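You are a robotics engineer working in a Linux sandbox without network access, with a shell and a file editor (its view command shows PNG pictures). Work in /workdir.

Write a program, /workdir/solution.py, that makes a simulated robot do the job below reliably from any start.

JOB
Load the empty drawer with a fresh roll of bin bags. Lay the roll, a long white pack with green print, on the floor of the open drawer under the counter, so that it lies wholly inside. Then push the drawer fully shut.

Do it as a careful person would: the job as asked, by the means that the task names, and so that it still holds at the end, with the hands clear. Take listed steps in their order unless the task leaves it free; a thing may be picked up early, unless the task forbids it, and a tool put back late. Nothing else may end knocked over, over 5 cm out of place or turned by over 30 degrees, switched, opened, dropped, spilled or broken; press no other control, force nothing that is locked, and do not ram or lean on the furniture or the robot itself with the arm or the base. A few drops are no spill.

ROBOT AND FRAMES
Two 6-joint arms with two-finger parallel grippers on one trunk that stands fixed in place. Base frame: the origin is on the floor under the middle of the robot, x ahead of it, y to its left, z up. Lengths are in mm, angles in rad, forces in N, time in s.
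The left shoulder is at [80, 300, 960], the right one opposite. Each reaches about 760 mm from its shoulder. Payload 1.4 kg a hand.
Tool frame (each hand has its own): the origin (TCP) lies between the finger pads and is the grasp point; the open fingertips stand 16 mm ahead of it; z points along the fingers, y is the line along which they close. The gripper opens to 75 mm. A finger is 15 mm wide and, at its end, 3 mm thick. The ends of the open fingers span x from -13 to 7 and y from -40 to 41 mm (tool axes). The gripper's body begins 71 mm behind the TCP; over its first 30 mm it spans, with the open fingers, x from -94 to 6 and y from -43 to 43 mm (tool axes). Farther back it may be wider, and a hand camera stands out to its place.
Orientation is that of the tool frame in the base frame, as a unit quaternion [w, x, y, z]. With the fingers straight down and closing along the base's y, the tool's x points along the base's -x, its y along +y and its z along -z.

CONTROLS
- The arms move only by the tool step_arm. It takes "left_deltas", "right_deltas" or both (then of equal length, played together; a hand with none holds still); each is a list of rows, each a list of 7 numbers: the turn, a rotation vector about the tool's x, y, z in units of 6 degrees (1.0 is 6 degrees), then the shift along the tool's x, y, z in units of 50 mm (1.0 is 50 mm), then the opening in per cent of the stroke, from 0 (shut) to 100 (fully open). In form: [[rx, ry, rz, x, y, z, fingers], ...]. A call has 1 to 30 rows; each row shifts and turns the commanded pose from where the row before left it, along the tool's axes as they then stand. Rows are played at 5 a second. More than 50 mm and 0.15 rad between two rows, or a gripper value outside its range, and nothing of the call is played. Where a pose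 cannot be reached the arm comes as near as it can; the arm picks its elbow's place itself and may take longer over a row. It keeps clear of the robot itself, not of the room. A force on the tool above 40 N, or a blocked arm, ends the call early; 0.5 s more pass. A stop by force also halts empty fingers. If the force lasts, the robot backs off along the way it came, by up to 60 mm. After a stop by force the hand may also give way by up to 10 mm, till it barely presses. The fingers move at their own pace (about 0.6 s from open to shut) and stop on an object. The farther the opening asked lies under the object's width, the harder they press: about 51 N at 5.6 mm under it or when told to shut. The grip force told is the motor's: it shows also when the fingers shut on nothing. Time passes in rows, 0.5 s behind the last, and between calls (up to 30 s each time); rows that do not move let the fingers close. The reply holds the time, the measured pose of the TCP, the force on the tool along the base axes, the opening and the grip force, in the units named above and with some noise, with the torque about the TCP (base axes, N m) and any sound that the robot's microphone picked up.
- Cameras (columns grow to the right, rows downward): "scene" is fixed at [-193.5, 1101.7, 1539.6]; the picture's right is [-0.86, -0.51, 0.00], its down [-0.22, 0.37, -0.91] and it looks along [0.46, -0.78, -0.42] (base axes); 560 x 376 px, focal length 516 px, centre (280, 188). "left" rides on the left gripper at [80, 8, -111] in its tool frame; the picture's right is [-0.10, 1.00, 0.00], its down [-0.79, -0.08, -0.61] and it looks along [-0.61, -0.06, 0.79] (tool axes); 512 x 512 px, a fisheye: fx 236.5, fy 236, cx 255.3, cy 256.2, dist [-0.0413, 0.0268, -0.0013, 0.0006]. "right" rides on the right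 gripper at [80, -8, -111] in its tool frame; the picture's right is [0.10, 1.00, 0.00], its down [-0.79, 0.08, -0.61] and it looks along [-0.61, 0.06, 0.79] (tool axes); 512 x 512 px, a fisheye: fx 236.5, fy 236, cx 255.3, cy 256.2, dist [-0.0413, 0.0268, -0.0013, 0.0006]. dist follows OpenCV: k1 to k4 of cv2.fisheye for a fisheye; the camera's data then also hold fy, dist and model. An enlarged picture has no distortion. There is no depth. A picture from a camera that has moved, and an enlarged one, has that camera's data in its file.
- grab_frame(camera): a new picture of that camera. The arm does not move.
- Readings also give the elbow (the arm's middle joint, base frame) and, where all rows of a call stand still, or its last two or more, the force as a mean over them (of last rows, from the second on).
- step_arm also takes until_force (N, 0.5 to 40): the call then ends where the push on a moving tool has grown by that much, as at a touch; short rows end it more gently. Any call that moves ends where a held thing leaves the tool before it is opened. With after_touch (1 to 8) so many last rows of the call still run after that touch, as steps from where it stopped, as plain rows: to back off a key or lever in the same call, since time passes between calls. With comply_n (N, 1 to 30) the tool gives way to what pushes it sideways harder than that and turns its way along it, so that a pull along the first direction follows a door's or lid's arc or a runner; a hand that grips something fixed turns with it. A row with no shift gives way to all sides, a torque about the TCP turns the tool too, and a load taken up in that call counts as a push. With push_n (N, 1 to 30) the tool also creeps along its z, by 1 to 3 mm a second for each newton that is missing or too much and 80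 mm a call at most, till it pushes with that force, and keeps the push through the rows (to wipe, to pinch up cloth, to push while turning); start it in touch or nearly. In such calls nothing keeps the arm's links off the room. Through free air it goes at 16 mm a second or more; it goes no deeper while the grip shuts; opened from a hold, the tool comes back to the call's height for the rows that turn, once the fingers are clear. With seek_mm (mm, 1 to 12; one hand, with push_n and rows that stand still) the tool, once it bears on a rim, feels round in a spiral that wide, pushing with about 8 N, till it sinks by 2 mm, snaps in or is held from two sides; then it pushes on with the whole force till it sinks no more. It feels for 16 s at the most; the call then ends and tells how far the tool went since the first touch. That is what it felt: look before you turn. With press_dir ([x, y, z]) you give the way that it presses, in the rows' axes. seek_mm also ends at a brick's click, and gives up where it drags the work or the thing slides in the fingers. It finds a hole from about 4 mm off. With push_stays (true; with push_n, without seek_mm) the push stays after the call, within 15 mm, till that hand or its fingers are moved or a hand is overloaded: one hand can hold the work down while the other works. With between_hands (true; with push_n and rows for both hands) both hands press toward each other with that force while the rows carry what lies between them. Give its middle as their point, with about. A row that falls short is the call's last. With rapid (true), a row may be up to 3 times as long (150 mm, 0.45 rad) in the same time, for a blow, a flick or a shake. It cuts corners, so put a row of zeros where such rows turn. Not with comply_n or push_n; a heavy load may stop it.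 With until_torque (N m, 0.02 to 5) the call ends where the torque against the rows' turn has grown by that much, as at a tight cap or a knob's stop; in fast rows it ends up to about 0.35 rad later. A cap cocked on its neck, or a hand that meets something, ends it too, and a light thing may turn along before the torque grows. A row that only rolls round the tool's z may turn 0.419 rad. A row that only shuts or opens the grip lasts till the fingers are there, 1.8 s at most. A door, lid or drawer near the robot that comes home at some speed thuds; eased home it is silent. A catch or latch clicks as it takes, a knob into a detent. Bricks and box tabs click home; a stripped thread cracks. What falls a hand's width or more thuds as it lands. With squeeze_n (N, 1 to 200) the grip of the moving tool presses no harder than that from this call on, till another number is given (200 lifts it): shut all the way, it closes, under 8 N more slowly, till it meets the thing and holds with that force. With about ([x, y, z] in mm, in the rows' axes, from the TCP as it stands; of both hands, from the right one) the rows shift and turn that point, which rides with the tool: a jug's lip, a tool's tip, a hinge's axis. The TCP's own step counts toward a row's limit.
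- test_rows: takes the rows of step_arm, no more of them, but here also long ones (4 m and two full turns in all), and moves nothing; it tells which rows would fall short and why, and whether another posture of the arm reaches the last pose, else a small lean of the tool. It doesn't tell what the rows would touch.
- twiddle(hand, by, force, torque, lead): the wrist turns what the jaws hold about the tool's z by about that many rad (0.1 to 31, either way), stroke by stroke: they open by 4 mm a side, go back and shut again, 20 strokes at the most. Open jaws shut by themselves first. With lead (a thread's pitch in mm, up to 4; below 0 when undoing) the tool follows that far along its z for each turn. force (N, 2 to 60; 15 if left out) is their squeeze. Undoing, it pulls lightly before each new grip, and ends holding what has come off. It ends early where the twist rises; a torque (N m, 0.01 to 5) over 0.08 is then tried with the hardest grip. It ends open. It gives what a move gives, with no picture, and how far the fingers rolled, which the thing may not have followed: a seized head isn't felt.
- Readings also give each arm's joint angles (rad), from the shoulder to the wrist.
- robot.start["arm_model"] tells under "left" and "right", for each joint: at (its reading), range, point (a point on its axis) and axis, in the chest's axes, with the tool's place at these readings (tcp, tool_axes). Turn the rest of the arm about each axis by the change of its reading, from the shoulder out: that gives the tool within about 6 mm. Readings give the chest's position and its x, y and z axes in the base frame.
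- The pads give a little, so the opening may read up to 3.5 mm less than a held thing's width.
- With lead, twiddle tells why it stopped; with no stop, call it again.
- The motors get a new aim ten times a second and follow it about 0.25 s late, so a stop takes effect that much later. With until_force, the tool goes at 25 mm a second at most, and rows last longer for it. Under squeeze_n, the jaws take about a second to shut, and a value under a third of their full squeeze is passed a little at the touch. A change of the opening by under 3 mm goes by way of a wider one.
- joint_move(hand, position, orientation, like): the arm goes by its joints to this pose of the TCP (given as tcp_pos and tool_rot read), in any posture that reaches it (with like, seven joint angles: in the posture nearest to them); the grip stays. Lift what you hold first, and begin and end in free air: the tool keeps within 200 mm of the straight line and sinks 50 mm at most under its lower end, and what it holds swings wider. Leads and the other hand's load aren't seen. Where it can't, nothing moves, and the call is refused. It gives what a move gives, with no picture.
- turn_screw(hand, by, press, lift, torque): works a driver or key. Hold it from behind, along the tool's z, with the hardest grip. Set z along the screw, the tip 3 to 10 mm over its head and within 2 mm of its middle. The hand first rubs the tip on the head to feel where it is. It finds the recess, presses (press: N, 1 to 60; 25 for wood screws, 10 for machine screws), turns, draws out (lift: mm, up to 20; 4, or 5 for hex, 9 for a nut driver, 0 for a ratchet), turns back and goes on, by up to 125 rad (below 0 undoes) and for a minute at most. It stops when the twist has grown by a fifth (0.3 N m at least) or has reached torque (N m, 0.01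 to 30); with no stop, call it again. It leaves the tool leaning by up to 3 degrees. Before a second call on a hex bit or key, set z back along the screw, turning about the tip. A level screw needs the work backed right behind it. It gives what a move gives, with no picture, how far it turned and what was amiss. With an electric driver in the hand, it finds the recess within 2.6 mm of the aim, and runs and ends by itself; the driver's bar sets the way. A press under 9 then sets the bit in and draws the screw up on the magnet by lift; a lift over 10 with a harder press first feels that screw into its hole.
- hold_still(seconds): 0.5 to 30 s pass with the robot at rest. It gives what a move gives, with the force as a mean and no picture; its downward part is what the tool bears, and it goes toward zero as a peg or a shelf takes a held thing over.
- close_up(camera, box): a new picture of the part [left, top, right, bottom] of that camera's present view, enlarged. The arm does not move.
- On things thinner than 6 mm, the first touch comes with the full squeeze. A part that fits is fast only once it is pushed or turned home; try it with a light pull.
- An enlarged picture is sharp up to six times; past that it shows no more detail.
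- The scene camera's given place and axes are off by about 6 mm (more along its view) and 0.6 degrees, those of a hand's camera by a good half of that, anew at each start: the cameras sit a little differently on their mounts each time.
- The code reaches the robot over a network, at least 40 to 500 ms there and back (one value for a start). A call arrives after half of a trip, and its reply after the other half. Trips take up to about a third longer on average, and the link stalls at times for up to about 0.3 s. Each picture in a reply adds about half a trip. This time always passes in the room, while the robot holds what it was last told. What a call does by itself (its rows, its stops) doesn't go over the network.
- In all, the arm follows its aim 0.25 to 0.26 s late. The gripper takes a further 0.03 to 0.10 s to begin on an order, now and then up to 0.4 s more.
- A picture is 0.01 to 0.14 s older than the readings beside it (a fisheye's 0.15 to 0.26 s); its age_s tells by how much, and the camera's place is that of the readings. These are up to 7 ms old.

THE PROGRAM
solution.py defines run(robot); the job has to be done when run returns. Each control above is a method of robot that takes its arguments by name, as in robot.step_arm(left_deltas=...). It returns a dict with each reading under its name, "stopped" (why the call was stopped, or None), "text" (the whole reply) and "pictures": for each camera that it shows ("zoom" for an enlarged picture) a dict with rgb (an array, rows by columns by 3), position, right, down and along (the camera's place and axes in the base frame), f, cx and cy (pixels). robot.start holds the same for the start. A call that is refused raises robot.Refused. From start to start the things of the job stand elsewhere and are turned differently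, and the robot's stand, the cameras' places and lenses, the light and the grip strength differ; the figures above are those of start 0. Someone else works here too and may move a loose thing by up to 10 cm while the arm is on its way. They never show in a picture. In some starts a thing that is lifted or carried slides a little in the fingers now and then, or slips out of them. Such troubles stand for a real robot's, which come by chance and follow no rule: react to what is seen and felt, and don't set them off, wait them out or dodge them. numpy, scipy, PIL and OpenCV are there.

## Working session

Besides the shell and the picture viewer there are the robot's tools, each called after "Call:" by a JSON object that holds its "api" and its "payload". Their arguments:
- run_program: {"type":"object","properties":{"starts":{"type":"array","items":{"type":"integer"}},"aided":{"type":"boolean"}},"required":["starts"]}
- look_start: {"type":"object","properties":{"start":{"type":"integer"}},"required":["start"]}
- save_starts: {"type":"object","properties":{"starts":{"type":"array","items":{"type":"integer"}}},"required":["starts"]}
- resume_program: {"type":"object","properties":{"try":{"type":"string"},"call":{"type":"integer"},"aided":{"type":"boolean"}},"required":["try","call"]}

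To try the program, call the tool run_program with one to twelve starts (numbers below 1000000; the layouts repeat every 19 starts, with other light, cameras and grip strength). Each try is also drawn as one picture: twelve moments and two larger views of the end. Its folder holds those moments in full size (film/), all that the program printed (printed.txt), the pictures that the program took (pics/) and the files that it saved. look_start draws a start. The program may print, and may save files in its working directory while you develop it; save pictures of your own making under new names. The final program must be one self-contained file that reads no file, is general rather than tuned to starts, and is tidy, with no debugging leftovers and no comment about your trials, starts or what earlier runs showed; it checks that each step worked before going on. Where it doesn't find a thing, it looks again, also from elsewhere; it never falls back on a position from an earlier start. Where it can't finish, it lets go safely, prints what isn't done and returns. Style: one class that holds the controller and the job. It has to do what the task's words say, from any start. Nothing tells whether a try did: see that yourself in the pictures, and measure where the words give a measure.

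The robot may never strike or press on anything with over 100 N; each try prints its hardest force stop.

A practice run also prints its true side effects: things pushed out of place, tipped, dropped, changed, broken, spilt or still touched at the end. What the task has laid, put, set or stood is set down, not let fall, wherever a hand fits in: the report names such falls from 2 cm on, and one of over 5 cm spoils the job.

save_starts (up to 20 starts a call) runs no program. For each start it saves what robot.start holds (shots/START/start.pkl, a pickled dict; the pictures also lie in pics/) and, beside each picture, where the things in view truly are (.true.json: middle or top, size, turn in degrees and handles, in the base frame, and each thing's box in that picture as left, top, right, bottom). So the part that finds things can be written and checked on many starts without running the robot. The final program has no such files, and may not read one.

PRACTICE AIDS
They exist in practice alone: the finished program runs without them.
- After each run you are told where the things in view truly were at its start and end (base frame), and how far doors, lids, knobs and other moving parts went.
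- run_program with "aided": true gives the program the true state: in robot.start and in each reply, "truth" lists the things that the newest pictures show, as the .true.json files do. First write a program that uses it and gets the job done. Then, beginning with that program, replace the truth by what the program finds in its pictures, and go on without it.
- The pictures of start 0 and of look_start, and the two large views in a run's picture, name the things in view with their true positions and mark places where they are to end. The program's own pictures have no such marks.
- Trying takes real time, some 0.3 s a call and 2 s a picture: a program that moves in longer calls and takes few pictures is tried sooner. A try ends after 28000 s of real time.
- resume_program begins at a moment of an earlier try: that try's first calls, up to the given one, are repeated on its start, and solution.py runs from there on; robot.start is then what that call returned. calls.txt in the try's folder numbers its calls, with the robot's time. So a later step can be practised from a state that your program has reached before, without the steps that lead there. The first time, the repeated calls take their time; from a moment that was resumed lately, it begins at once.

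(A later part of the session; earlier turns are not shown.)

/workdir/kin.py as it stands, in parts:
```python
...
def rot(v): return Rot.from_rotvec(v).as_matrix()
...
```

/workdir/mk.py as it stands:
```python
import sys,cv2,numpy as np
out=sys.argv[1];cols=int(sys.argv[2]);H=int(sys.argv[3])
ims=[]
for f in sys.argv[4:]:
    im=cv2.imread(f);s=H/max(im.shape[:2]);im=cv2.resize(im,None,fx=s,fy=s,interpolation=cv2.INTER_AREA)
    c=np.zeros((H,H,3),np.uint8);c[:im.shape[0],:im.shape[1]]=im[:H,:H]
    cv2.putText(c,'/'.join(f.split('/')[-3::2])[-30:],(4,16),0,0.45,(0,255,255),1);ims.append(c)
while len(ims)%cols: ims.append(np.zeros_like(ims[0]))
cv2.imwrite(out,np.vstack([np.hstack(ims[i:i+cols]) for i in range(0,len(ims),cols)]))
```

Call:
{"api": "run_program", "payload": {"starts": [3,5,14,13,2,7], "aided": true}}

```text
start 3: the program ran to its end; ended at 18 s after 15 calls; force stops 0; side effects: none; picture: runs/003_start3/film.png
truly, at the start (base frame, mm): roll of trash bags middle [557.0, 276.0, 937.0], turned -41.0 degrees; dish cupboard drawer middle [602.0, 122.0, 786.0], slid to 280.0 (shut 0.0, open 475.0); gas range back right knob middle [276.0, 484.0, 856.0], turned to 0.0 degrees (shut 0.0, open 160.0); gas range front right knob middle [347.0, 413.0, 856.0], turned to 0.0 degrees (shut 0.0, open 160.0); front right burner cap middle [395.0, 595.0, 935.0], turned -45.0 degrees; gas range oven dial middle [135.0, 625.0, 856.0], turned to 0.0 degrees (shut 0.0, open 230.0); right range grate middle [477.0, 730.0, 934.0], turned -45.0 degrees
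truly, at the end (base frame, mm): roll of trash bags middle [557.0, 276.0, 937.0], turned -41.0 degrees; dish cupboard drawer inside top [648.0, 169.0, 768.0], turned -45.0 degrees; dish cupboard drawer middle [602.0, 122.0, 786.0], slid to 280.0 (shut 0.0, open 475.0); gas range front right knob middle [347.0, 413.0, 856.0], turned to 0.0 degrees (shut 0.0, open 160.0); serving spoon middle [681.0, 408.0, 921.0], turned 45.0 degrees; wooden spoon middle [752.0, 366.0, 918.0], turned 43.0 degrees; gas range back right knob middle [276.0, 484.0, 856.0], turned to 0.0 degrees (shut 0.0, open 160.0); trivet middle [851.0, 182.0, 919.0], turned -45.0 degrees; front right burner cap middle [395.0, 595.0, 935.0], turned -45.0 degrees
truly, parts that move: dish cupboard drawer slides from 0 (shut) to 475 (open) mm: 280 at the start, 280 to 280 on the way, 280 at the end; gas range back right knob turns from 0 (shut) to 160 (open) degrees: 0 at the start, 0 to 0 on the way, 0 at the end; gas range front right knob turns from 0 (shut) to 160 (open) degrees: 0 at the start, 0 to 0 on the way, 0 at the end; gas range oven dial turns from 0 (shut) to 230 (open) degrees: 0 at the start, 0 to 0 on the way, 0 at the end
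look1 t 3.0 cmd [ 380.  330. 1150.] got [355.0, 359.1, 1117.3] dR [ 0.   3.7 -0.2] F [-4.6, -0.8, -6.7] None []
look t 5.9 cmd [ 443.14213562  175.27416998 1130.        ] got [390.7, 262.6, 1102.0] dR [-1.6  1.8 10.6] F [-3.0, 0.3, -3.1] None []
look t 8.2 cmd [ 358.28932188   90.42135624 1100.        ] got [323.4, 162.1, 1074.2] dR [-1.1  2.2 10.5] F [3.7, -1.3, 2.3] None []
look t 11.1 cmd [ 499.71067812  260.12698372 1120.        ] got [429.4, 355.0, 1087.4] dR [-1.2  2.2 11. ] F [-4.8, -2.2, -4.6] None []
look t 14.8 cmd [ 266.36544033   -1.50252532 1050.        ] got [248.6, 55.8, 1031.0] dR [-1.3  2.2 10.5] F [1.0, -0.1, 1.6] None []
look t 17.9 cmd [ 513.85281374  104.56349186 1060.        ] got [469.8, 202.8, 1029.4] dR [-1.1  2.3 10.4] F [-7.2, 2.0, -3.7] None []

start 5: the program ran to its end; ended at 14 s after 15 calls; force stops 0; side effects: none; picture: runs/003_start5/film.png
truly, at the start (base frame, mm): roll of trash bags middle [454.0, 400.0, 937.0], turned -45.0 degrees; dish cupboard drawer inside top [578.0, 240.0, 768.0], turned -45.0 degrees; dish cupboard drawer middle [531.0, 193.0, 786.0], slid to 280.0 (shut 0.0, open 475.0); gas range back right knob middle [205.0, 555.0, 856.0], turned to 0.0 degrees (shut 0.0, open 160.0); gas range front right knob middle [276.0, 484.0, 856.0], turned to 0.0 degrees (shut 0.0, open 160.0); front right burner cap middle [324.0, 666.0, 935.0], turned -45.0 degrees; gas range oven dial middle [64.0, 696.0, 856.0], turned to 0.0 degrees (shut 0.0, open 230.0); right range grate middle [406.0, 801.0, 934.0], turned -45.0 degrees; serving spoon middle [515.0, 574.0, 921.0], turned 45.0 degrees; wooden spoon middle [585.0, 532.0, 918.0], turned 43.0 degrees
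truly, at the end (base frame, mm): roll of trash bags middle [454.0, 400.0, 937.0], turned -45.0 degrees; dish cupboard drawer inside top [578.0, 240.0, 768.0], turned -45.0 degrees; dish cupboard drawer middle [531.0, 193.0, 786.0], slid to 280.0 (shut 0.0, open 475.0); lid middle [706.0, 157.0, 1004.0], turned -45.0 degrees; cumin jar middle [706.0, 157.0, 960.0], turned -45.0 degrees; gas range front right knob middle [276.0, 484.0, 856.0], turned to 0.0 degrees (shut 0.0, open 160.0); trivet middle [684.0, 348.0, 919.0], turned -45.0 degrees; wooden spoon middle [585.0, 532.0, 918.0], turned 43.0 degrees; gas range back right knob middle [205.0, 555.0, 856.0], turned to 0.0 degrees (shut 0.0, open 160.0); serving spoon middle [515.0, 574.0, 921.0], turned 45.0 degrees
truly, parts that move: dish cupboard drawer slides from 0 (shut) to 475 (open) mm: 280 at the start, 280 to 280 on the way, 280 at the end; gas range back right knob turns from 0 (shut) to 160 (open) degrees: 0 at the start, 0 to 0 on the way, 0 at the end; gas range front right knob turns from 0 (shut) to 160 (open) degrees: 0 at the start, 0 to 0 on the way, 0 at the end; gas range oven dial turns from 0 (shut) to 230 (open) degrees: 0 at the start, 0 to 0 on the way, 0 at the end
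look1 t 2.9 cmd [ 380.  330. 1150.] got [338.3, 368.1, 1113.4] dR [-0.1  4.4 -0.2] F [-1.9, -1.0, -3.5] None []
look t 4.6 cmd [ 372.14213562  246.27416998 1130.        ] got [332.0, 284.8, 1094.0] dR [-0.2  4.5  0.1] F [2.2, -0.1, 1.9] None []
look t 6.3 cmd [ 287.28932188  161.42135624 1100.        ] got [243.0, 199.3, 1070.6] dR [ 0.   4.8 -0.3] F [3.5, 0.1, 4.7] None []
look t 8.6 cmd [ 428.71067812  331.12698372 1120.        ] got [382.4, 367.0, 1078.5] dR [-0.   5.1 -0.5] F [-1.2, -1.4, -1.7] None []
look t 11.7 cmd [ 195.36544033   69.49747468 1050.        ] got [147.3, 107.7, 1031.5] dR [-0.2  4.3 -0.3] F [0.4, 0.4, 2.5] None []
look t 14.1 cmd [ 442.85281374  175.56349186 1060.        ] got [390.4, 215.2, 1018.4] dR [ 0.3  4.8 -0.4] F [-5.2, 1.0, -3.3] None []

start 14: the program ran to its end; ended at 22 s after 16 calls; force stops 0; side effects: none; picture: runs/003_start14/film.png
truly, at the start (base frame, mm): roll of trash bags middle [552.0, 303.0, 937.0], turned -45.0 degrees; dish cupboard drawer middle [602.0, 122.0, 786.0], slid to 280.0 (shut 0.0, open 475.0); gas range front right knob middle [347.0, 413.0, 856.0], turned to 0.0 degrees (shut 0.0, open 160.0); gas range back right knob middle [276.0, 484.0, 856.0], turned to 0.0 degrees (shut 0.0, open 160.0); front right burner cap middle [395.0, 595.0, 935.0], turned -45.0 degrees; serving spoon middle [612.0, 477.0, 921.0], turned 45.0 degrees; wooden spoon middle [683.0, 434.0, 918.0], turned 43.0 degrees
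truly, at the end (base frame, mm): roll of trash bags middle [552.0, 303.0, 937.0], turned -45.0 degrees; dish cupboard drawer inside top [648.0, 169.0, 768.0], turned -45.0 degrees; dish cupboard drawer middle [602.0, 122.0, 786.0], slid to 280.0 (shut 0.0, open 475.0); gas range front right knob middle [347.0, 413.0, 856.0], turned to 0.0 degrees (shut 0.0, open 160.0); trivet middle [782.0, 250.0, 919.0], turned -45.0 degrees; lid middle [803.0, 59.0, 1004.0], turned -45.0 degrees; cumin jar middle [803.0, 59.0, 960.0], turned -45.0 degrees; wooden spoon middle [683.0, 434.0, 918.0], turned 43.0 degrees; serving spoon middle [612.0, 477.0, 921.0], turned 45.0 degrees; gas range back right knob middle [276.0, 484.0, 856.0], turned to 0.0 degrees (shut 0.0, open 160.0); front right burner cap middle [395.0, 595.0, 935.0], turned -45.0 degrees
truly, parts that move: dish cupboard drawer slides from 0 (shut) to 475 (open) mm: 280 at the start, 280 to 280 on the way, 280 at the end; gas range front right knob turns from 0 (shut) to 160 (open) degrees: 0 at the start, 0 to 0 on the way, 0 at the end; gas range back right knob turns from 0 (shut) to 160 (open) degrees: 0 at the start, 0 to 0 on the way, 0 at the end
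up t 2.2 cmd [306.5 297.4 995. ] got [306.6, 297.4, 990.9] dR [ 0.   0.7 -0. ] F [-0.8, -0.2, -2.4] None []
look1 t 4.1 cmd [ 380.  330. 1150.] got [358.7, 323.1, 1107.1] dR [ 0.2  6.1 -0.2] F [-3.0, -0.3, -3.5] None []
look t 7.8 cmd [ 443.14213562  175.27416998 1130.        ] got [395.2, 228.0, 1088.8] dR [-1.7  4.1 10.5] F [-1.8, -0.2, -0.8] None []
look t 10.4 cmd [ 358.28932188   90.42135624 1100.        ] got [327.8, 124.2, 1064.3] dR [-1.2  4.5 10.3] F [4.8, -2.1, 4.2] None []
look t 13.6 cmd [ 499.71067812  260.12698372 1120.        ] got [431.9, 317.5, 1073.3] dR [-1.3  4.6 10.6] F [-6.3, -1.0, -6.7] None []
look t 17.6 cmd [ 266.36544033   -1.50252532 1050.        ] got [243.2, 18.9, 1026.9] dR [-1.2  4.3 10.1] F [-2.0, 4.5, -3.5] None []
look t 20.9 cmd [ 513.85281374  104.56349186 1060.        ] got [470.7, 166.7, 1014.3] dR [-1.3  4.2 10.3] F [-2.7, 1.4, -1.3] None []

start 13: the program ran to its end; ended at 17 s after 15 calls; force stops 0; side effects: none; picture: runs/003_start13/film.png
truly, at the start (base frame, mm): roll of trash bags middle [483.0, 604.0, 937.0], turned 0.0 degrees; dish cupboard drawer inside top [639.0, 578.0, 768.0], turned 0.0 degrees; dish cupboard drawer middle [639.0, 512.0, 786.0], slid to 280.0 (shut 0.0, open 475.0); gas range back right knob middle [153.0, 537.0, 856.0], turned to 0.0 degrees (shut 0.0, open 160.0); gas range front right knob middle [253.0, 537.0, 856.0], turned to 0.0 degrees (shut 0.0, open 160.0); front right burner cap middle [158.0, 700.0, 935.0], turned 0.0 degrees; gas range oven dial middle [-47.0, 537.0, 856.0], turned to 0.0 degrees (shut 0.0, open 230.0); right range grate middle [120.0, 853.0, 934.0], turned 0.0 degrees; serving spoon middle [403.0, 770.0, 921.0], turned 90.0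 degrees; gas range back left knob middle [-247.0, 537.0, 856.0], turned to 0.0 degrees (shut 0.0, open 160.0); wooden spoon middle [483.0, 790.0, 918.0], turned 88.0 degrees
truly, at the end (base frame, mm): roll of trash bags middle [483.0, 604.0, 937.0], turned 0.0 degrees; dish cupboard drawer inside top [639.0, 578.0, 768.0], turned 0.0 degrees; dish cupboard drawer middle [639.0, 512.0, 786.0], slid to 280.0 (shut 0.0, open 475.0); gas range front right knob middle [253.0, 537.0, 856.0], turned to 0.0 degrees (shut 0.0, open 160.0); gas range back right knob middle [153.0, 537.0, 856.0], turned to 0.0 degrees (shut 0.0, open 160.0); trivet middle [683.0, 730.0, 919.0], turned 0.0 degrees; lid middle [833.0, 610.0, 1004.0], turned 0.0 degrees; wooden spoon middle [483.0, 790.0, 918.0], turned 88.0 degrees; cumin jar middle [833.0, 610.0, 960.0], turned 0.0 degrees; serving spoon middle [403.0, 770.0, 921.0], turned 90.0 degrees; front right burner cap middle [158.0, 700.0, 935.0], turned 0.0 degrees
truly, parts that move: dish cupboard drawer slides from 0 (shut) to 475 (open) mm: 280 at the start, 280 to 280 on the way, 280 at the end; gas range back right knob turns from 0 (shut) to 160 (open) degrees: 0 at the start, 0 to 0 on the way, 0 at the end; gas range front right knob turns from 0 (shut) to 160 (open) degrees: 0 at the start, 0 to 0 on the way, 0 at the end; gas range oven dial turns from 0 (shut) to 230 (open) degrees: 0 at the start, 0 to 0 on the way, 0 at the end; gas range back left knob turns from 0 (shut) to 160 (open) degrees: 0 at the start, 0 to 0 on the way, 0 at the end
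look1 t 3.0 cmd [ 380.  330. 1150.] got [330.5, 376.7, 1109.8] dR [ 0.   5.1 -0.1] F [-3.4, -1.0, -3.9] None []
look t 5.5 cmd [ 489.  437. 1130.] got [378.4, 421.1, 1096.0] dR [-1.6  1.5 -4.4] F [-3.4, -2.2, -4.0] None []
look t 7.7 cmd [ 489.  317. 1100.] got [367.4, 302.8, 1068.1] dR [-2.1  2.6 -4.7] F [2.5, 1.2, 0.8] None []
look t 10.4 cmd [ 469.  537. 1120.] got [362.2, 521.6, 1083.8] dR [-1.7  2.3 -4.2] F [-4.6, -4.6, -6.7] None []
look t 13.9 cmd [ 489.  187. 1050.] got [353.3, 172.7, 1024.0] dR [-1.6  2.2 -4.9] F [1.8, -0.1, 1.9] None []
look t 16.9 cmd [ 589.  437. 1060.] got [473.9, 412.1, 1023.3] dR [-1.4  1.9 -4.5] F [-7.2, -1.7, -4.5] None []

start 2: the program ran to its end; ended at 17 s after 16 calls; force stops 0; side effects: none; picture: runs/003_start2/film.png
truly, at the start (base frame, mm): roll of trash bags middle [564.0, 573.0, 937.0], turned -45.0 degrees; dish cupboard drawer inside top [648.0, 452.0, 768.0], turned -45.0 degrees; dish cupboard drawer middle [602.0, 405.0, 786.0], slid to 280.0 (shut 0.0, open 475.0); gas range front right knob middle [347.0, 696.0, 856.0], turned to 0.0 degrees (shut 0.0, open 160.0)
truly, at the end (base frame, mm): roll of trash bags middle [564.0, 573.0, 937.0], turned -45.0 degrees; dish cupboard drawer inside top [648.0, 452.0, 768.0], turned -45.0 degrees; dish cupboard drawer middle [602.0, 405.0, 786.0], slid to 280.0 (shut 0.0, open 475.0); lid middle [815.0, 330.0, 1004.0], turned -45.0 degrees; cumin jar middle [815.0, 330.0, 960.0], turned -45.0 degrees
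truly, parts that move: dish cupboard drawer slides from 0 (shut) to 475 (open) mm: 280 at the start, 280 to 280 on the way, 280 at the end; gas range front right knob turns from 0 (shut) to 160 (open) degrees: 0 at the start, 0 to 0 on the way, 0 at the end; gas range back right knob turns from 0 (shut) to 160 (open) degrees: 0 at the start, 0 to 0 on the way, 0 at the end
up t 1.8 cmd [306.  301.9 994.6] got [307.2, 301.9, 992.6] dR [0.  0.7 0. ] F [-0.5, 0.6, -2.3] None []
look1 t 3.5 cmd [ 380.  330. 1150.] got [359.5, 319.6, 1105.2] dR [0.3 6.7 0.2] F [-5.2, -1.3, -6.0] None []
look t 5.5 cmd [ 443.14213562  458.27416998 1130.        ] got [375.2, 355.0, 1098.3] dR [-2.6  2.  -9.6] F [-4.1, -1.0, -4.4] None []
look t 7.5 cmd [ 358.28932188  373.42135624 1100.        ] got [278.7, 287.8, 1072.5] dR [-2.5  2.3 -9.4] F [2.6, 1.6, 3.9] None []
look t 10.1 cmd [ 499.71067812  543.12698372 1120.        ] got [444.0, 428.8, 1076.1] dR [-2.4  2.4 -9.8] F [-6.0, -2.0, -4.4] None []
look t 13.6 cmd [ 266.36544033  281.49747468 1050.        ] got [171.7, 210.0, 1031.4] dR [ -2.9   1.9 -10. ] F [3.0, 1.0, 0.1] None []
look t 16.4 cmd [ 513.85281374  387.56349186 1060.        ] got [431.2, 272.9, 1025.5] dR [-2.3  2.7 -9.8] F [-5.2, -0.4, -4.8] None []

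start 7: the program ran to its end; ended at 17 s after 15 calls; force stops 0; side effects: none; picture: runs/003_start7/film.png
truly, at the start (base frame, mm): roll of trash bags middle [476.0, 378.0, 937.0], turned -45.0 degrees; dish cupboard drawer inside top [578.0, 240.0, 768.0], turned -45.0 degrees; dish cupboard drawer middle [531.0, 193.0, 786.0], slid to 280.0 (shut 0.0, open 475.0); gas range back right knob middle [205.0, 555.0, 856.0], turned to 0.0 degrees (shut 0.0, open 160.0); gas range front right knob middle [276.0, 484.0, 856.0], turned to 0.0 degrees (shut 0.0, open 160.0); front right burner cap middle [324.0, 666.0, 935.0], turned -45.0 degrees; gas range oven dial middle [64.0, 696.0, 856.0], turned to 0.0 degrees (shut 0.0, open 230.0); right range grate middle [406.0, 801.0, 934.0], turned -45.0 degrees; serving spoon middle [537.0, 552.0, 921.0], turned 45.0 degrees; wooden spoon middle [607.0, 510.0, 918.0], turned 43.0 degrees
truly, at the end (base frame, mm): roll of trash bags middle [476.0, 378.0, 937.0], turned -45.0 degrees; dish cupboard drawer inside top [578.0, 240.0, 768.0], turned -45.0 degrees; dish cupboard drawer middle [531.0, 193.0, 786.0], slid to 280.0 (shut 0.0, open 475.0); gas range front right knob middle [276.0, 484.0, 856.0], turned to 0.0 degrees (shut 0.0, open 160.0); trivet middle [706.0, 326.0, 919.0], turned -45.0 degrees; lid middle [728.0, 135.0, 1004.0], turned -45.0 degrees; cumin jar middle [728.0, 135.0, 960.0], turned -45.0 degrees; wooden spoon middle [607.0, 510.0, 918.0], turned 43.0 degrees; gas range back right knob middle [205.0, 555.0, 856.0], turned to 0.0 degrees (shut 0.0, open 160.0); serving spoon middle [537.0, 552.0, 921.0], turned 45.0 degrees
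truly, parts that move: dish cupboard drawer slides from 0 (shut) to 475 (open) mm: 280 at the start, 280 to 280 on the way, 280 at the end; gas range back right knob turns from 0 (shut) to 160 (open) degrees: 0 at the start, 0 to 0 on the way, 0 at the end; gas range front right knob turns from 0 (shut) to 160 (open) degrees: 0 at the start, 0 to 0 on the way, 0 at the end; gas range oven dial turns from 0 (shut) to 230 (open) degrees: 0 at the start, 0 to 0 on the way, 0 at the end
look1 t 3.0 cmd [ 380.  330. 1150.] got [335.6, 374.7, 1109.6] dR [-0.1  5.1 -0. ] F [0.0, -0.5, -0.5] None []
look t 5.5 cmd [ 372.14213562  246.27416998 1130.        ] got [327.5, 289.6, 1092.7] dR [-0.5  4.9  0.2] F [3.2, 1.0, 3.2] None []
look t 7.6 cmd [ 287.28932188  161.42135624 1100.        ] got [241.1, 206.6, 1070.1] dR [0.2 5.6 0.2] F [4.5, -0.2, 4.0] None []
look t 10.2 cmd [ 428.71067812  331.12698372 1120.        ] got [377.5, 374.5, 1076.9] dR [-0.1  5.6 -0.6] F [-5.1, -1.9, -4.8] None []
look t 13.7 cmd [ 195.36544033   69.49747468 1050.        ] got [142.5, 116.8, 1030.1] dR [-0.2  5.2 -0.1] F [1.2, 1.4, 1.2] None []
look t 16.6 cmd [ 442.85281374  175.56349186 1060.        ] got [384.4, 218.9, 1014.9] dR [ 0.2  5.6 -0.6] F [-6.0, 1.7, -4.8] None []
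```

```bash
cd /workdir; python3 - <<'E'
import pickle
for st in (3,5):
    L=pickle.load(open(f'runs/003_start{st}/log.pkl','rb'))
    for name,tag,k,r in L:
        if name=='step_arm':
            print(st,tag,len(k['left_deltas']),r['left_joint angles'],[l for l in r['text'].split('\n') if 'reach' in l or 'short' in l or 'slow' in l or 'longer' in l])
print(r.keys() if 0 else L[1][3].keys())
E
python3 mk.py my/a.png 3 560 runs/003_start{3,5,14,13,2,7}/pics/001_zoom.png; ls runs/003_start14/pics
```

```text
3 look1 10 [-0.209, 0.084, 0.0, 1.166, 1.527, 1.496, -0.199] ['left hand out of reach, approached as far as the arm can: row 9 (row 9: joint 4 at its end (1 is at the shoulder); short by 20.0 mm and 0.017 rad)']
3 look 6 [0.117, 0.223, 0.0, 1.063, 1.529, 1.534, -0.176] ['left hand out of reach, approached as far as the arm can: row 4 (row 4: joint 4 at its end (1 is at the shoulder); short by 10.0 mm and 0.035 rad)']
3 look 5 [0.489, 0.024, 0.0, 1.412, 1.377, 1.555, -0.105] []
3 look 8 [-0.141, 0.185, 0.0, 1.215, 1.258, 1.532, -0.202] []
3 look 12 [0.935, -0.155, 0.0, 1.805, 0.976, 1.606, -0.024] []
3 look 9 [0.241, 0.216, 0.0, 1.449, 0.899, 1.553, -0.145] []
5 look1 12 [-0.257, 0.031, 0.0, 1.237, 1.524, 1.478, -0.244] ['left hand out of reach, approached as far as the arm can: row 10 (row 10: joint 4 at its end (1 is at the shoulder); short by 11.0 mm and 0.0 rad)']
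5 look 4 [0.072, 0.014, 0.0, 1.332, 1.527, 1.529, -0.264] []
5 look 5 [0.504, -0.258, 0.0, 1.669, 1.456, 1.517, -0.208] []
5 look 8 [-0.19, 0.042, 0.0, 1.4, 1.265, 1.527, -0.281] []
5 look 12 [1.147, -0.494, 0.0, 2.018, 1.127, 1.56, -0.051] []
5 look 9 [0.255, -0.051, 0.0, 1.766, 0.901, 1.518, -0.22] []
dict_keys(['stopped', 'text', 'time', 'left_tcp_pos', 'left_tool_rot', 'left_contact_force', 'left_wrist_torque', 'left_finger_gap', 'left_finger_force', 'left_joint angles', 'left_elbow', 'left hand out of reach, approached as far as the arm can', 'right_tcp_pos', 'right_tool_rot', 'right_contact_force', 'right_wrist_torque', 'right_finger_gap', 'right_finger_force', 'right_joint angles', 'right_elbow', "left joints allow a turn about the tool's z of", 'chest position', 'chest axes', 'truth', 'pictures'])
000_left.json
000_left.png
000_right.json
000_right.png
000_scene.json
000_scene.png
001_zoom.json
001_zoom.png
004_left.json
004_left.png
005_zoom.json
005_zoom.png
007_zoom.json
007_zoom.png
009_left.json
009_left.png
011_left.json
011_left.png
014_left.json
014_left.png
017_left.json
017_left.png
019_left.json
019_left.png
```

View /workdir/my/a.png

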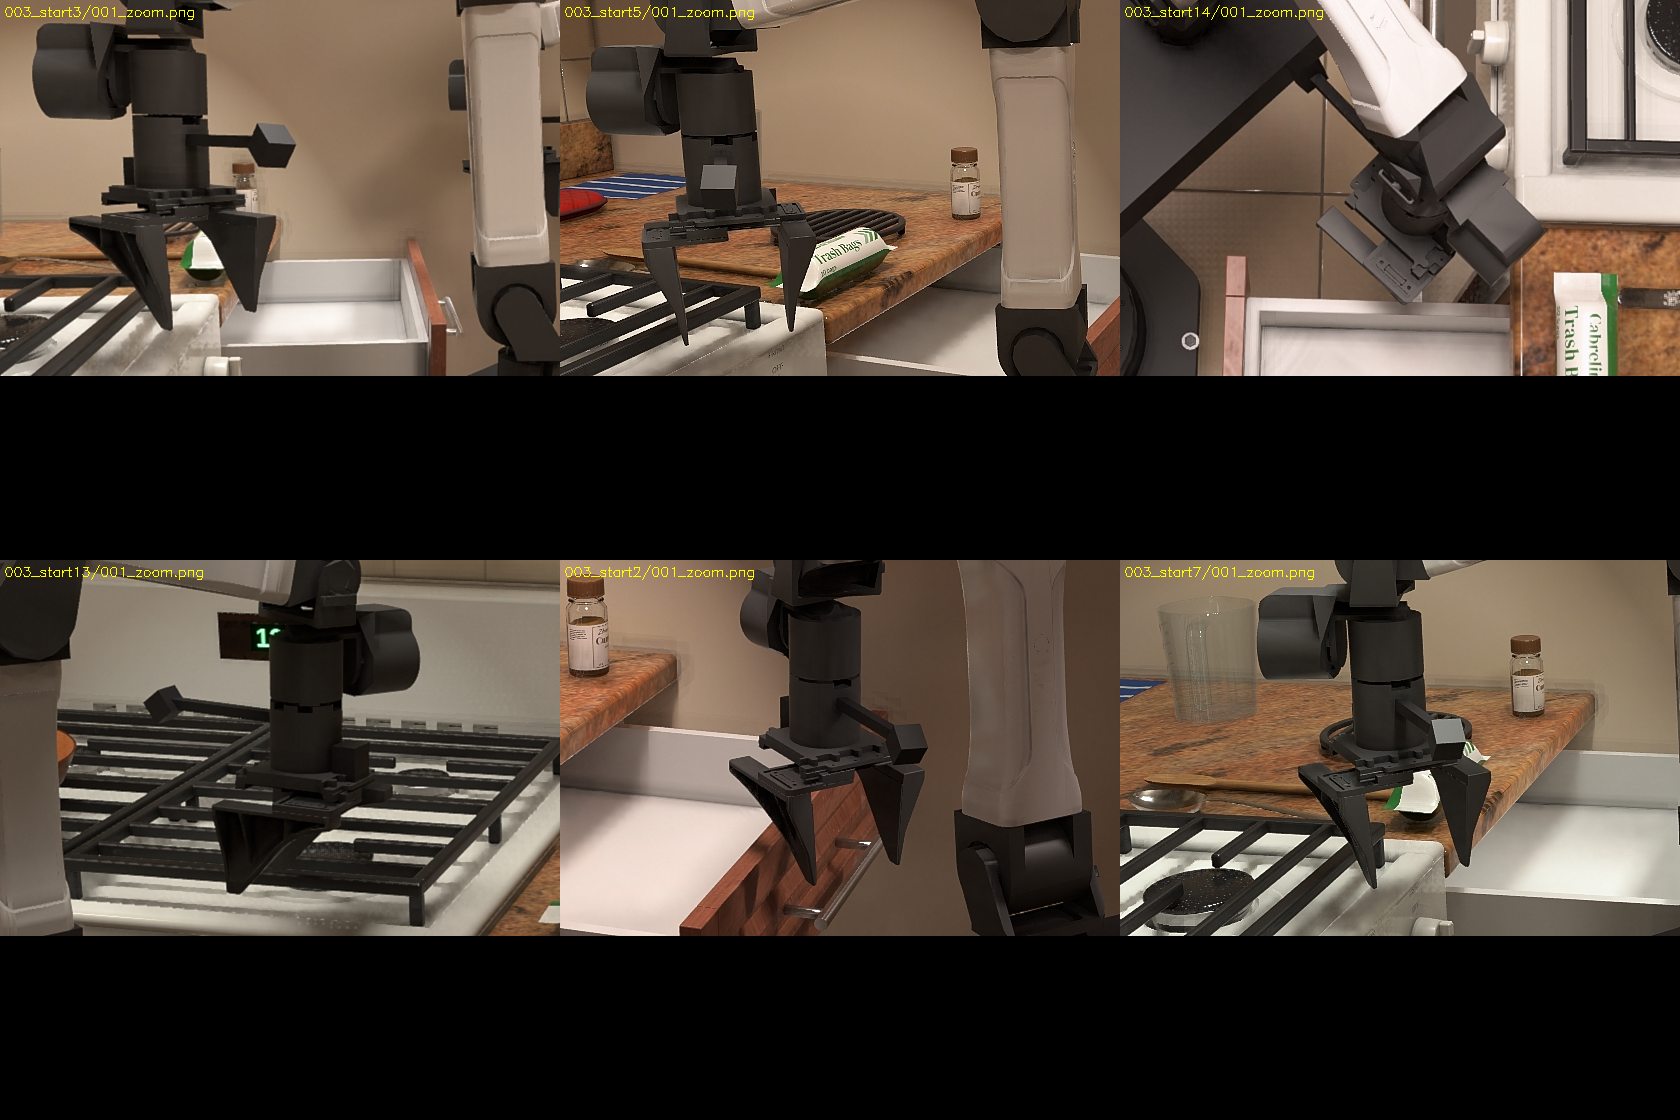

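```bash
cd /workdir; python3 - <<'E'
import pickle,cv2,numpy as np
def proj(p,P):
    d=np.array(P)-p['position'];z=d@p['along']
    return np.stack([p['cx']+p['f']*(d@p['right'])/z,p['cy']+p['f']*(d@p['down'])/z],-1)
ims=[]
for st in (3,14,13,2):
    L=pickle.load(open(f'runs/003_start{st}/log.pkl','rb'))
    Z=[r['pictures']['zoom'] for n,t,k,r in L if n=='close_up'][1:]
    ims.append(np.hstack([np.array(z['rgb'])[:,:,::-1] for z in Z]))
cv2.imwrite('my/a.png',np.vstack(ims))
E
```

```text
(no output)
```

View /workdir/my/a.png

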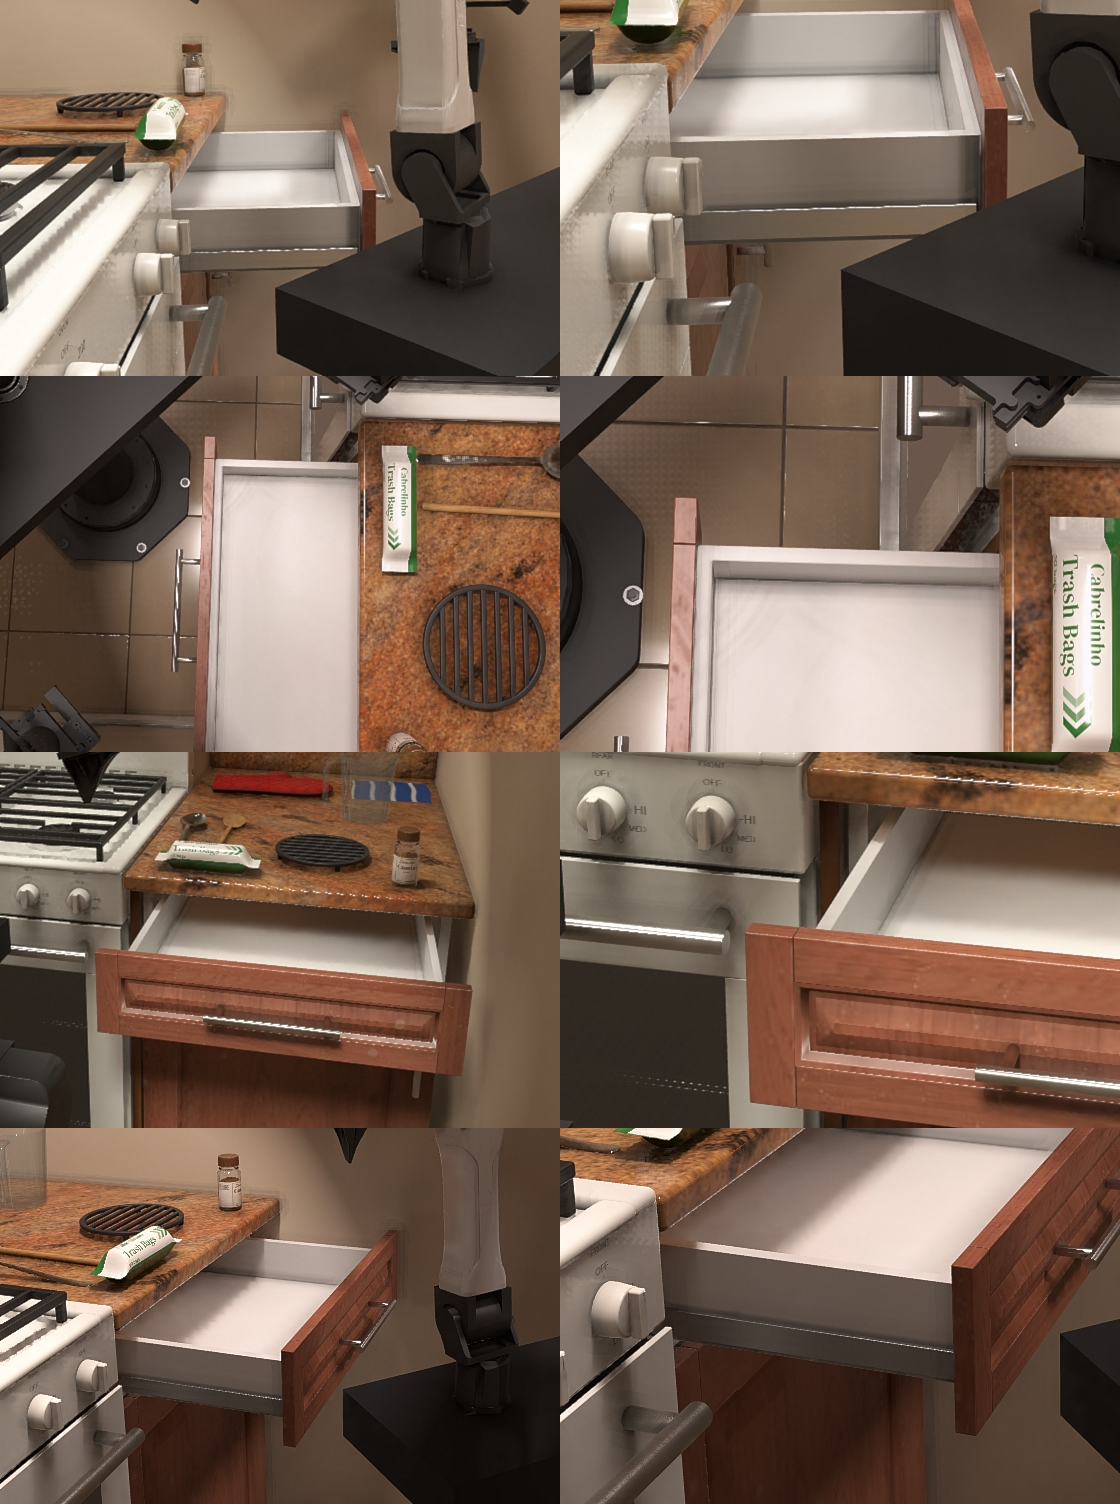

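```bash
cd /workdir; cat > meas.py <<'E'
import pickle,numpy as np
from scipy.optimize import least_squares
from kin import rot
Z={};K={}
for st in (3,14,13,2):
    L=pickle.load(open(f'runs/003_start{st}/log.pkl','rb'))
    Z[st]=[r['pictures']['zoom'] for n,t,k,r in L if n=='close_up'][1:]
    T={t['name']:t for t in L[-1][3]['truth']}
    d=T['dish cupboard drawer'];n=np.array(d['axis']);n/=np.linalg.norm(n);v=np.cross([0,0,1],n)
    o=np.array(T['dish cupboard drawer inside']['top']);o[2]=0
    K[st]=(o,np.c_[n,v,[0,0,1]],T)
    print(st,{k:np.round((np.array(t['centre'])-o)@K[st][1]).tolist() for k,t in T.items() if 'centre' in t},(np.array(d['handles'][0])-o)@K[st][1])
dims=dict(pi=260,po=280,pw=290,pt=865,pb=730,bw=250,bt=840,bf=258,cu=30,cl=-300,cr=300,cb=875,hl=95,iw=235.5,ib=243)
row={3:0,14:376,13:752,2:1128}
obs=[ # start, global px, point
(14,204,437,'po,-pw,pt'),(14,214,437,'pi,-pw,pt'),(14,216,460,'bf,-bw,bt'),(14,360,421,'cu,cl,905'),(14,180,549,'311,-hl,804'),(14,175,671,'311,hl,804'),(14,399,509,'roll of trash bags'),(14,484,647,'trivet'),
(14,675,498,'po,-pw,pt'),(14,696,498,'pi,-pw,pt'),(14,699,545,'bf,-bw,bt'),(14,713,561,'ib,-iw,bt'),(14,1001,462,'cu,cl,905'),(14,716,578,'ib,-iw,768'),
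(13,96,953,'po,-pw,pt'),(13,98,1032,'po,-pw,pb'),(13,471,989,'po,pw,pt'),(13,461,1075,'po,pw,pb'),(13,204,1020,'311,-hl,804'),(13,340,1036,'311,hl,804'),(13,474,917,'cu,cr,cb'),(13,124,889,'cu,cl,cb'),(13,322,849,'trivet'),(13,409,833,'lid'),(13,209,856,'roll of trash bags'),(13,78,902,'gas range front right knob'),(13,27,895,'gas range back right knob'),
(13,746,932,'po,-pw,pt'),(13,749,1098,'po,-pw,pb'),(13,975,1076,'311,-hl,804'),(13,709,826,'gas range front right knob'),(13,600,816,'gas range back right knob'),(13,807,799,'cu,cl,cb'),
(3,375,179,'po,-pw,pt'),(3,362,179,'pi,-pw,pt'),(3,341,112,'pi,pw,pt'),(3,360,205,'bf,-bw,bt'),(3,334,132,'ib,iw,bt'),(3,333,168,'ib,iw,768'),(3,193,48,'lid'),(3,108,103,'trivet'),(3,161,123,'roll of trash bags'),(3,389,199,'311,-hl,804'),(3,377,167,'311,hl,804'),(3,224,99,'cu,cr,905'),(3,175,235,'gas range front right knob'),(3,159,274,'gas range back right knob'),
(3,1007,110,'po,-pw,pt'),(3,985,110,'pi,-pw,pt'),(3,979,135,'bf,-bw,bt'),(3,939,12,'ib,iw,bt'),(3,936,74,'ib,iw,768'),(3,1028,123,'311,-hl,804'),(3,1007,70,'311,hl,804'),
(2,282,1350,'pi,-pw,pt'),(2,295,1353,'po,-pw,pt'),(2,296,1447,'po,-pw,pb'),(2,397,1232,'po,pw,pt'),(2,388,1230,'pi,pw,pt'),(2,229,1160,'lid'),(2,279,1200,'cu,cr,905'),(2,279,1222,'cu,cr,cb'),(2,139,1254,'roll of trash bags'),(2,359,1346,'311,-hl,804'),(2,392,1303,'311,hl,804'),
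(2,952,1264,'pi,-pw,pt'),(2,972,1270,'po,-pw,pt'),(2,976,1435,'po,-pw,pb'),(2,1088,1258,'311,-hl,804'),
]
names=list(dims);sts=list(row)
def res(x):
    D=dict(zip(names,x));out=[]
    for st,px,py,e in obs:
        c=x[len(names)+6*sts.index(st):][:6]
        z=Z[st][px//560];o,R,T=K[st]
        P=np.array(T[e]['centre']) if e in T else o+R@np.array(eval(e,{},D),float)
        d=rot(c[3:]*.01)@(P-z['position']-c[:3]*6);w=d@z['along']
        out+=[z['cx']+z['f']*(d@z['right'])/w-px%560,z['cy']+z['f']*(d@z['down'])/w-(py-row[st])]
    return np.r_[np.array(out)/1.5,x[len(names):],(D['iw']-235.5)/3,(D['ib']-243)/3]
r=least_squares(res,np.r_[list(dims.values()),np.zeros(24)],loss='soft_l1')
print(dict(zip(names,r.x.round(1).tolist())));print(r.x[len(names):].reshape(4,6).round(1))
e=r.fun[:2*len(obs)].reshape(-1,2)*1.5
print([ (o,x.round(0).tolist()) for o,x in zip(obs,e) if np.abs(x).max()>4])
E
python3 meas.py
```

```text
3 {'roll of trash bags': [-11.0, -140.0, 937.0], 'dish cupboard drawer': [66.0, 1.0, 786.0], 'gas range front right knob': [40.0, -385.0, 856.0], 'serving spoon': [-192.0, -146.0, 921.0], 'wooden spoon': [-213.0, -66.0, 918.0], 'gas range back right knob': [40.0, -486.0, 856.0], 'trivet': [-153.0, 134.0, 919.0], 'front right burner cap': [-122.0, -480.0, 935.0]} [3.10419877e+02 7.07106781e-01 8.04000000e+02]
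14 {'roll of trash bags': [-27.0, -163.0, 937.0], 'dish cupboard drawer': [66.0, 1.0, 786.0], 'gas range front right knob': [40.0, -385.0, 856.0], 'trivet': [-152.0, 37.0, 919.0], 'lid': [-32.0, 187.0, 1004.0], 'cumin jar': [-32.0, 187.0, 960.0], 'wooden spoon': [-212.0, -163.0, 918.0], 'serving spoon': [-192.0, -243.0, 921.0], 'gas range back right knob': [40.0, -486.0, 856.0], 'front right burner cap': [-122.0, -480.0, 935.0]} [3.10419877e+02 7.07106781e-01 8.04000000e+02]
13 {'roll of trash bags': [-26.0, -156.0, 937.0], 'dish cupboard drawer': [66.0, 0.0, 786.0], 'gas range front right knob': [41.0, -386.0, 856.0], 'gas range back right knob': [41.0, -486.0, 856.0], 'trivet': [-152.0, 44.0, 919.0], 'lid': [-32.0, 194.0, 1004.0], 'wooden spoon': [-212.0, -156.0, 918.0], 'cumin jar': [-32.0, 194.0, 960.0], 'serving spoon': [-192.0, -236.0, 921.0], 'front right burner cap': [-122.0, -481.0, 935.0]} [311.   0. 804.]
2 {'roll of trash bags': [-26.0, -145.0, 937.0], 'dish cupboard drawer': [66.0, 1.0, 786.0], 'lid': [-32.0, 204.0, 1004.0], 'cumin jar': [-32.0, 204.0, 960.0]} [3.10419877e+02 7.07106781e-01 8.04000000e+02]Traceback (most recent call last):
  File "/workdir/meas.py", line 35, in <module>
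    r=least_squares(res,np.r_[list(dims.values()),np.zeros(24)],loss='soft_l1')
    return func(*args, **kwargs)
    vector_fun = VectorFunction(
        fun_wrapped,
    ...<6 lines>...
        workers=workers
    )
    self._update_fun()
    ~~~~~~~~~~~~~~~~^^
    self.f = self.fun_wrapped(xp_copy(self.x))
             ~~~~~~~~~~~~~~~~^^^^^^^^^^^^^^^^^
    return np.atleast_1d(self.fun(x))
                         ~~~~~~~~^^^
    return self.f(x, *self.args, **self.kwargs)
           ~~~~~~^^^^^^^^^^^^^^^^^^^^^^^^^^^^^^
  File "/workdir/meas.py", line 31, in res
    P=np.array(T[e]['centre']) if e in T else o+R@np.array(eval(e,{},D),float)
                                                           ~~~~^^^^^^^^
  File "<string>", line 1, in <module>
NameError: name 'lid' is not defined. Did you mean: 'id'?
```

```bash
cd /workdir; sed -i "s/(3,193,48,'lid'),//; s/^    print(st,.*//" meas.py; python3 meas.py
```

```text
{'pi': 255.3, 'po': 271.6, 'pw': 277.4, 'pt': 873.5, 'pb': 735.0, 'bw': 247.2, 'bt': 842.3, 'bf': 253.1, 'cu': 27.8, 'cl': -302.5, 'cr': 305.8, 'cb': 881.2, 'hl': 99.3, 'iw': 234.8, 'ib': 241.7}
[[ 0.2 -0.5 -0.1 -0.8 -0.3  0.3]
 [ 0.3  0.4 -0.2  0.1 -0.3  0.1]
 [ 0.7  0.5  0.4 -0.1  0.1 -0.6]
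 [-0.2  0.2 -0.2 -0.7 -0.2  0.6]]
[((3, 375, 179, 'po,-pw,pt'), [1.0, 10.0]), ((3, 362, 179, 'pi,-pw,pt'), [1.0, 10.0]), ((2, 279, 1222, 'cu,cr,cb'), [0.0, -10.0]), ((2, 1088, 1258, '311,-hl,804'), [2.0, 6.0])]
```

```bash
cd /workdir; F=""; for s in 3 5 14 13 2 7; do F="$F $(ls runs/003_start$s/pics/*_left.png | sed -n '2p;5p' | tr '\n' ' ')"; done; python3 mk.py my/a.png 4 400 $F
```

```text
(no output)
```

View /workdir/my/a.png

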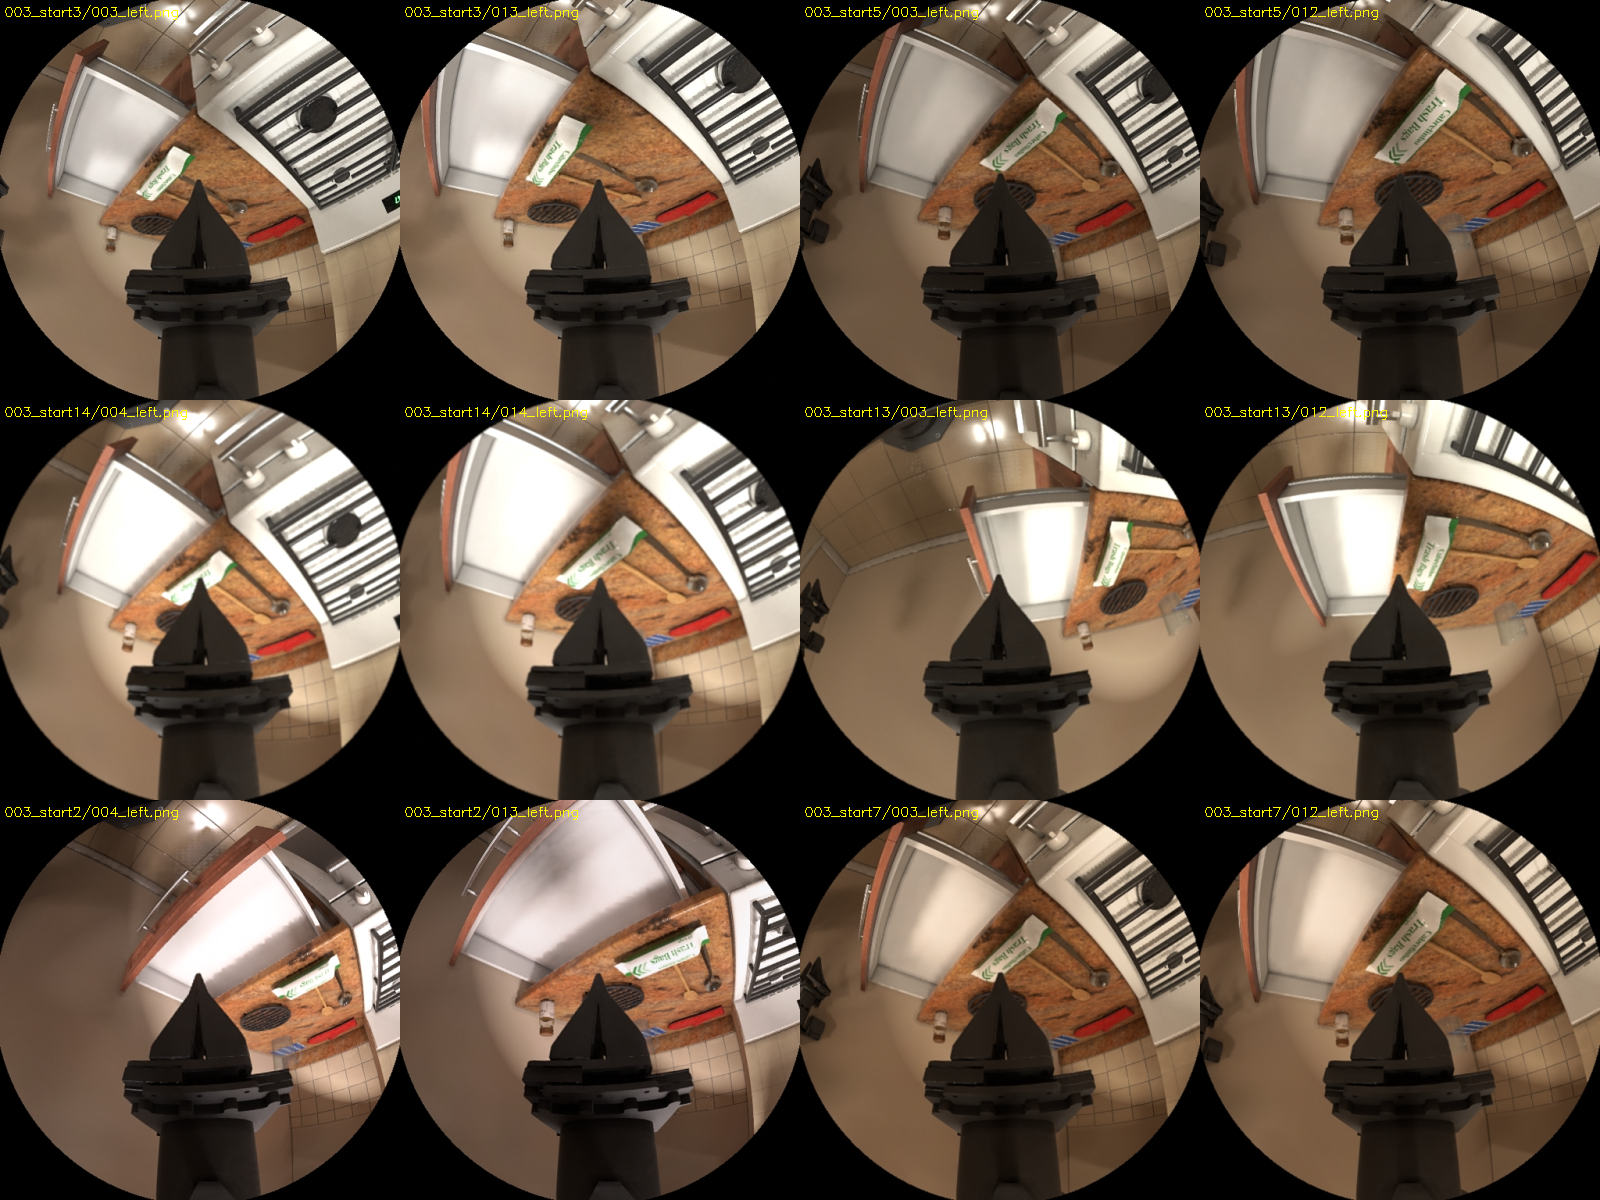

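```bash
cd /workdir; cat > data.py <<'E'
import pickle,glob,numpy as np
from scipy.spatial.transform import Rotation as Rot
def quat(q): return Rot.from_quat([q[1],q[2],q[3],q[0]]).as_matrix()
def trueK(st):
    import json
    T={}
    for c in ['scene','left','right']:
        for t in json.load(open(f'shots/{st%19}/pics/000_{c}.true.json'))['things']: T[t['name']]=t
    d=T['dish cupboard drawer'];n=np.array(d['axis']);n/=np.linalg.norm(n);v=np.cross([0,0,1],n)
    o=np.array(d['handles'][0])-n*283;o[2]=0
    return o,np.c_[n,v,[0,0,1]],T
def frames(pattern):
    for d in sorted(glob.glob(pattern)):
        st=int(d.split('start')[-1]);last=None;out=[]
        for name,tag,k,r in pickle.load(open(d+'/log.pkl','rb')):
            if 'left_tcp_pos' in r:last=r
            if name=='grab_frame' and k['camera']=='left': out.append((r['pictures']['left'],last,r.get('truth')))
        yield st,out
E
cat > col.py <<'E'
from data import *
import cv2
import matplotlib; matplotlib.use('Agg'); import matplotlib.pyplot as plt
def project(p,P):
    d=(P-p['position'])@np.c_[p['right'],p['down'],p['along']]
    r=np.hypot(d[...,0],d[...,1]);th=np.arctan2(r,d[...,2]);k=p['dist'];t2=th*th
    s=th*(1+t2*(k[0]+t2*(k[1]+t2*(k[2]+t2*k[3]))))/np.maximum(r,1e-9)
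    return np.stack([p['cx']+p['f']*s*d[...,0],p['cy']+p['fy']*s*d[...,1]],-1)
fig,ax=plt.subplots(2,4,figsize=(18,9));ax=ax.ravel()
for i,(st,fr) in enumerate(frames('runs/00[23]_start*')):
    p=fr[0][0];im=cv2.GaussianBlur(np.array(p['rgb']).astype(np.float32),(0,0),1)
    L=np.log(im+8);a=L[...,0]-L[...,1];b=L[...,1]-L[...,2]
    m=im.max(2)>45
    idx=np.random.choice(m.sum(),30000)
    ax[i].scatter(a[m][idx],b[m][idx],c=im[m][idx]/255,s=2);ax[i].set_title(str(st));ax[i].set_xlim(-.7,1.1);ax[i].set_ylim(-.2,1);ax[i].grid();ax[i].set_facecolor('#bdf')
plt.tight_layout();plt.savefig('my/a.png',dpi=80)
E
python3 col.py
```

```text
Traceback (most recent call last):
  File "/workdir/col.py", line 3, in <module>
    import matplotlib; matplotlib.use('Agg'); import matplotlib.pyplot as plt
    ^^^^^^^^^^^^^^^^^
ModuleNotFoundError: No module named 'matplotlib'
```

```bash
cd /workdir; cat > col.py <<'E'
from data import *
import cv2
ims=[]
for i,(st,fr) in enumerate(frames('runs/00[23]_start*')):
    p=fr[0][0];im=cv2.GaussianBlur(np.array(p['rgb']).astype(np.float32),(0,0),1)
    L=np.log(im+8);a=L[...,0]-L[...,1];b=L[...,1]-L[...,2]
    m=im.max(2)>45
    c=np.full((300,400,3),(255,220,190),np.uint8)
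    for g in np.arange(-.8,1.21,.2): cv2.line(c,(int((g+.8)*200),0),(int((g+.8)*200),300),(0,0,0) if abs(g)<.01 else (200,170,150))
    for g in np.arange(-.2,1.21,.2): cv2.line(c,(0,int((1.2-g)*200)),(400,int((1.2-g)*200)),(0,0,0) if abs(g)<.01 else (200,170,150))
    c[np.clip(((1.2-b[m])*200).astype(int),0,299),np.clip(((a[m]+.8)*200).astype(int),0,399)]=im[m][:,::-1]
    cv2.putText(c,str(st),(5,20),0,.7,(0,0,0),2);ims.append(c)
ims.append(ims[0]*0)
cv2.imwrite('my/a.png',np.vstack([np.hstack(ims[:4]),np.hstack(ims[4:8])]))
E
python3 col.py
```

```text
(no output)
```

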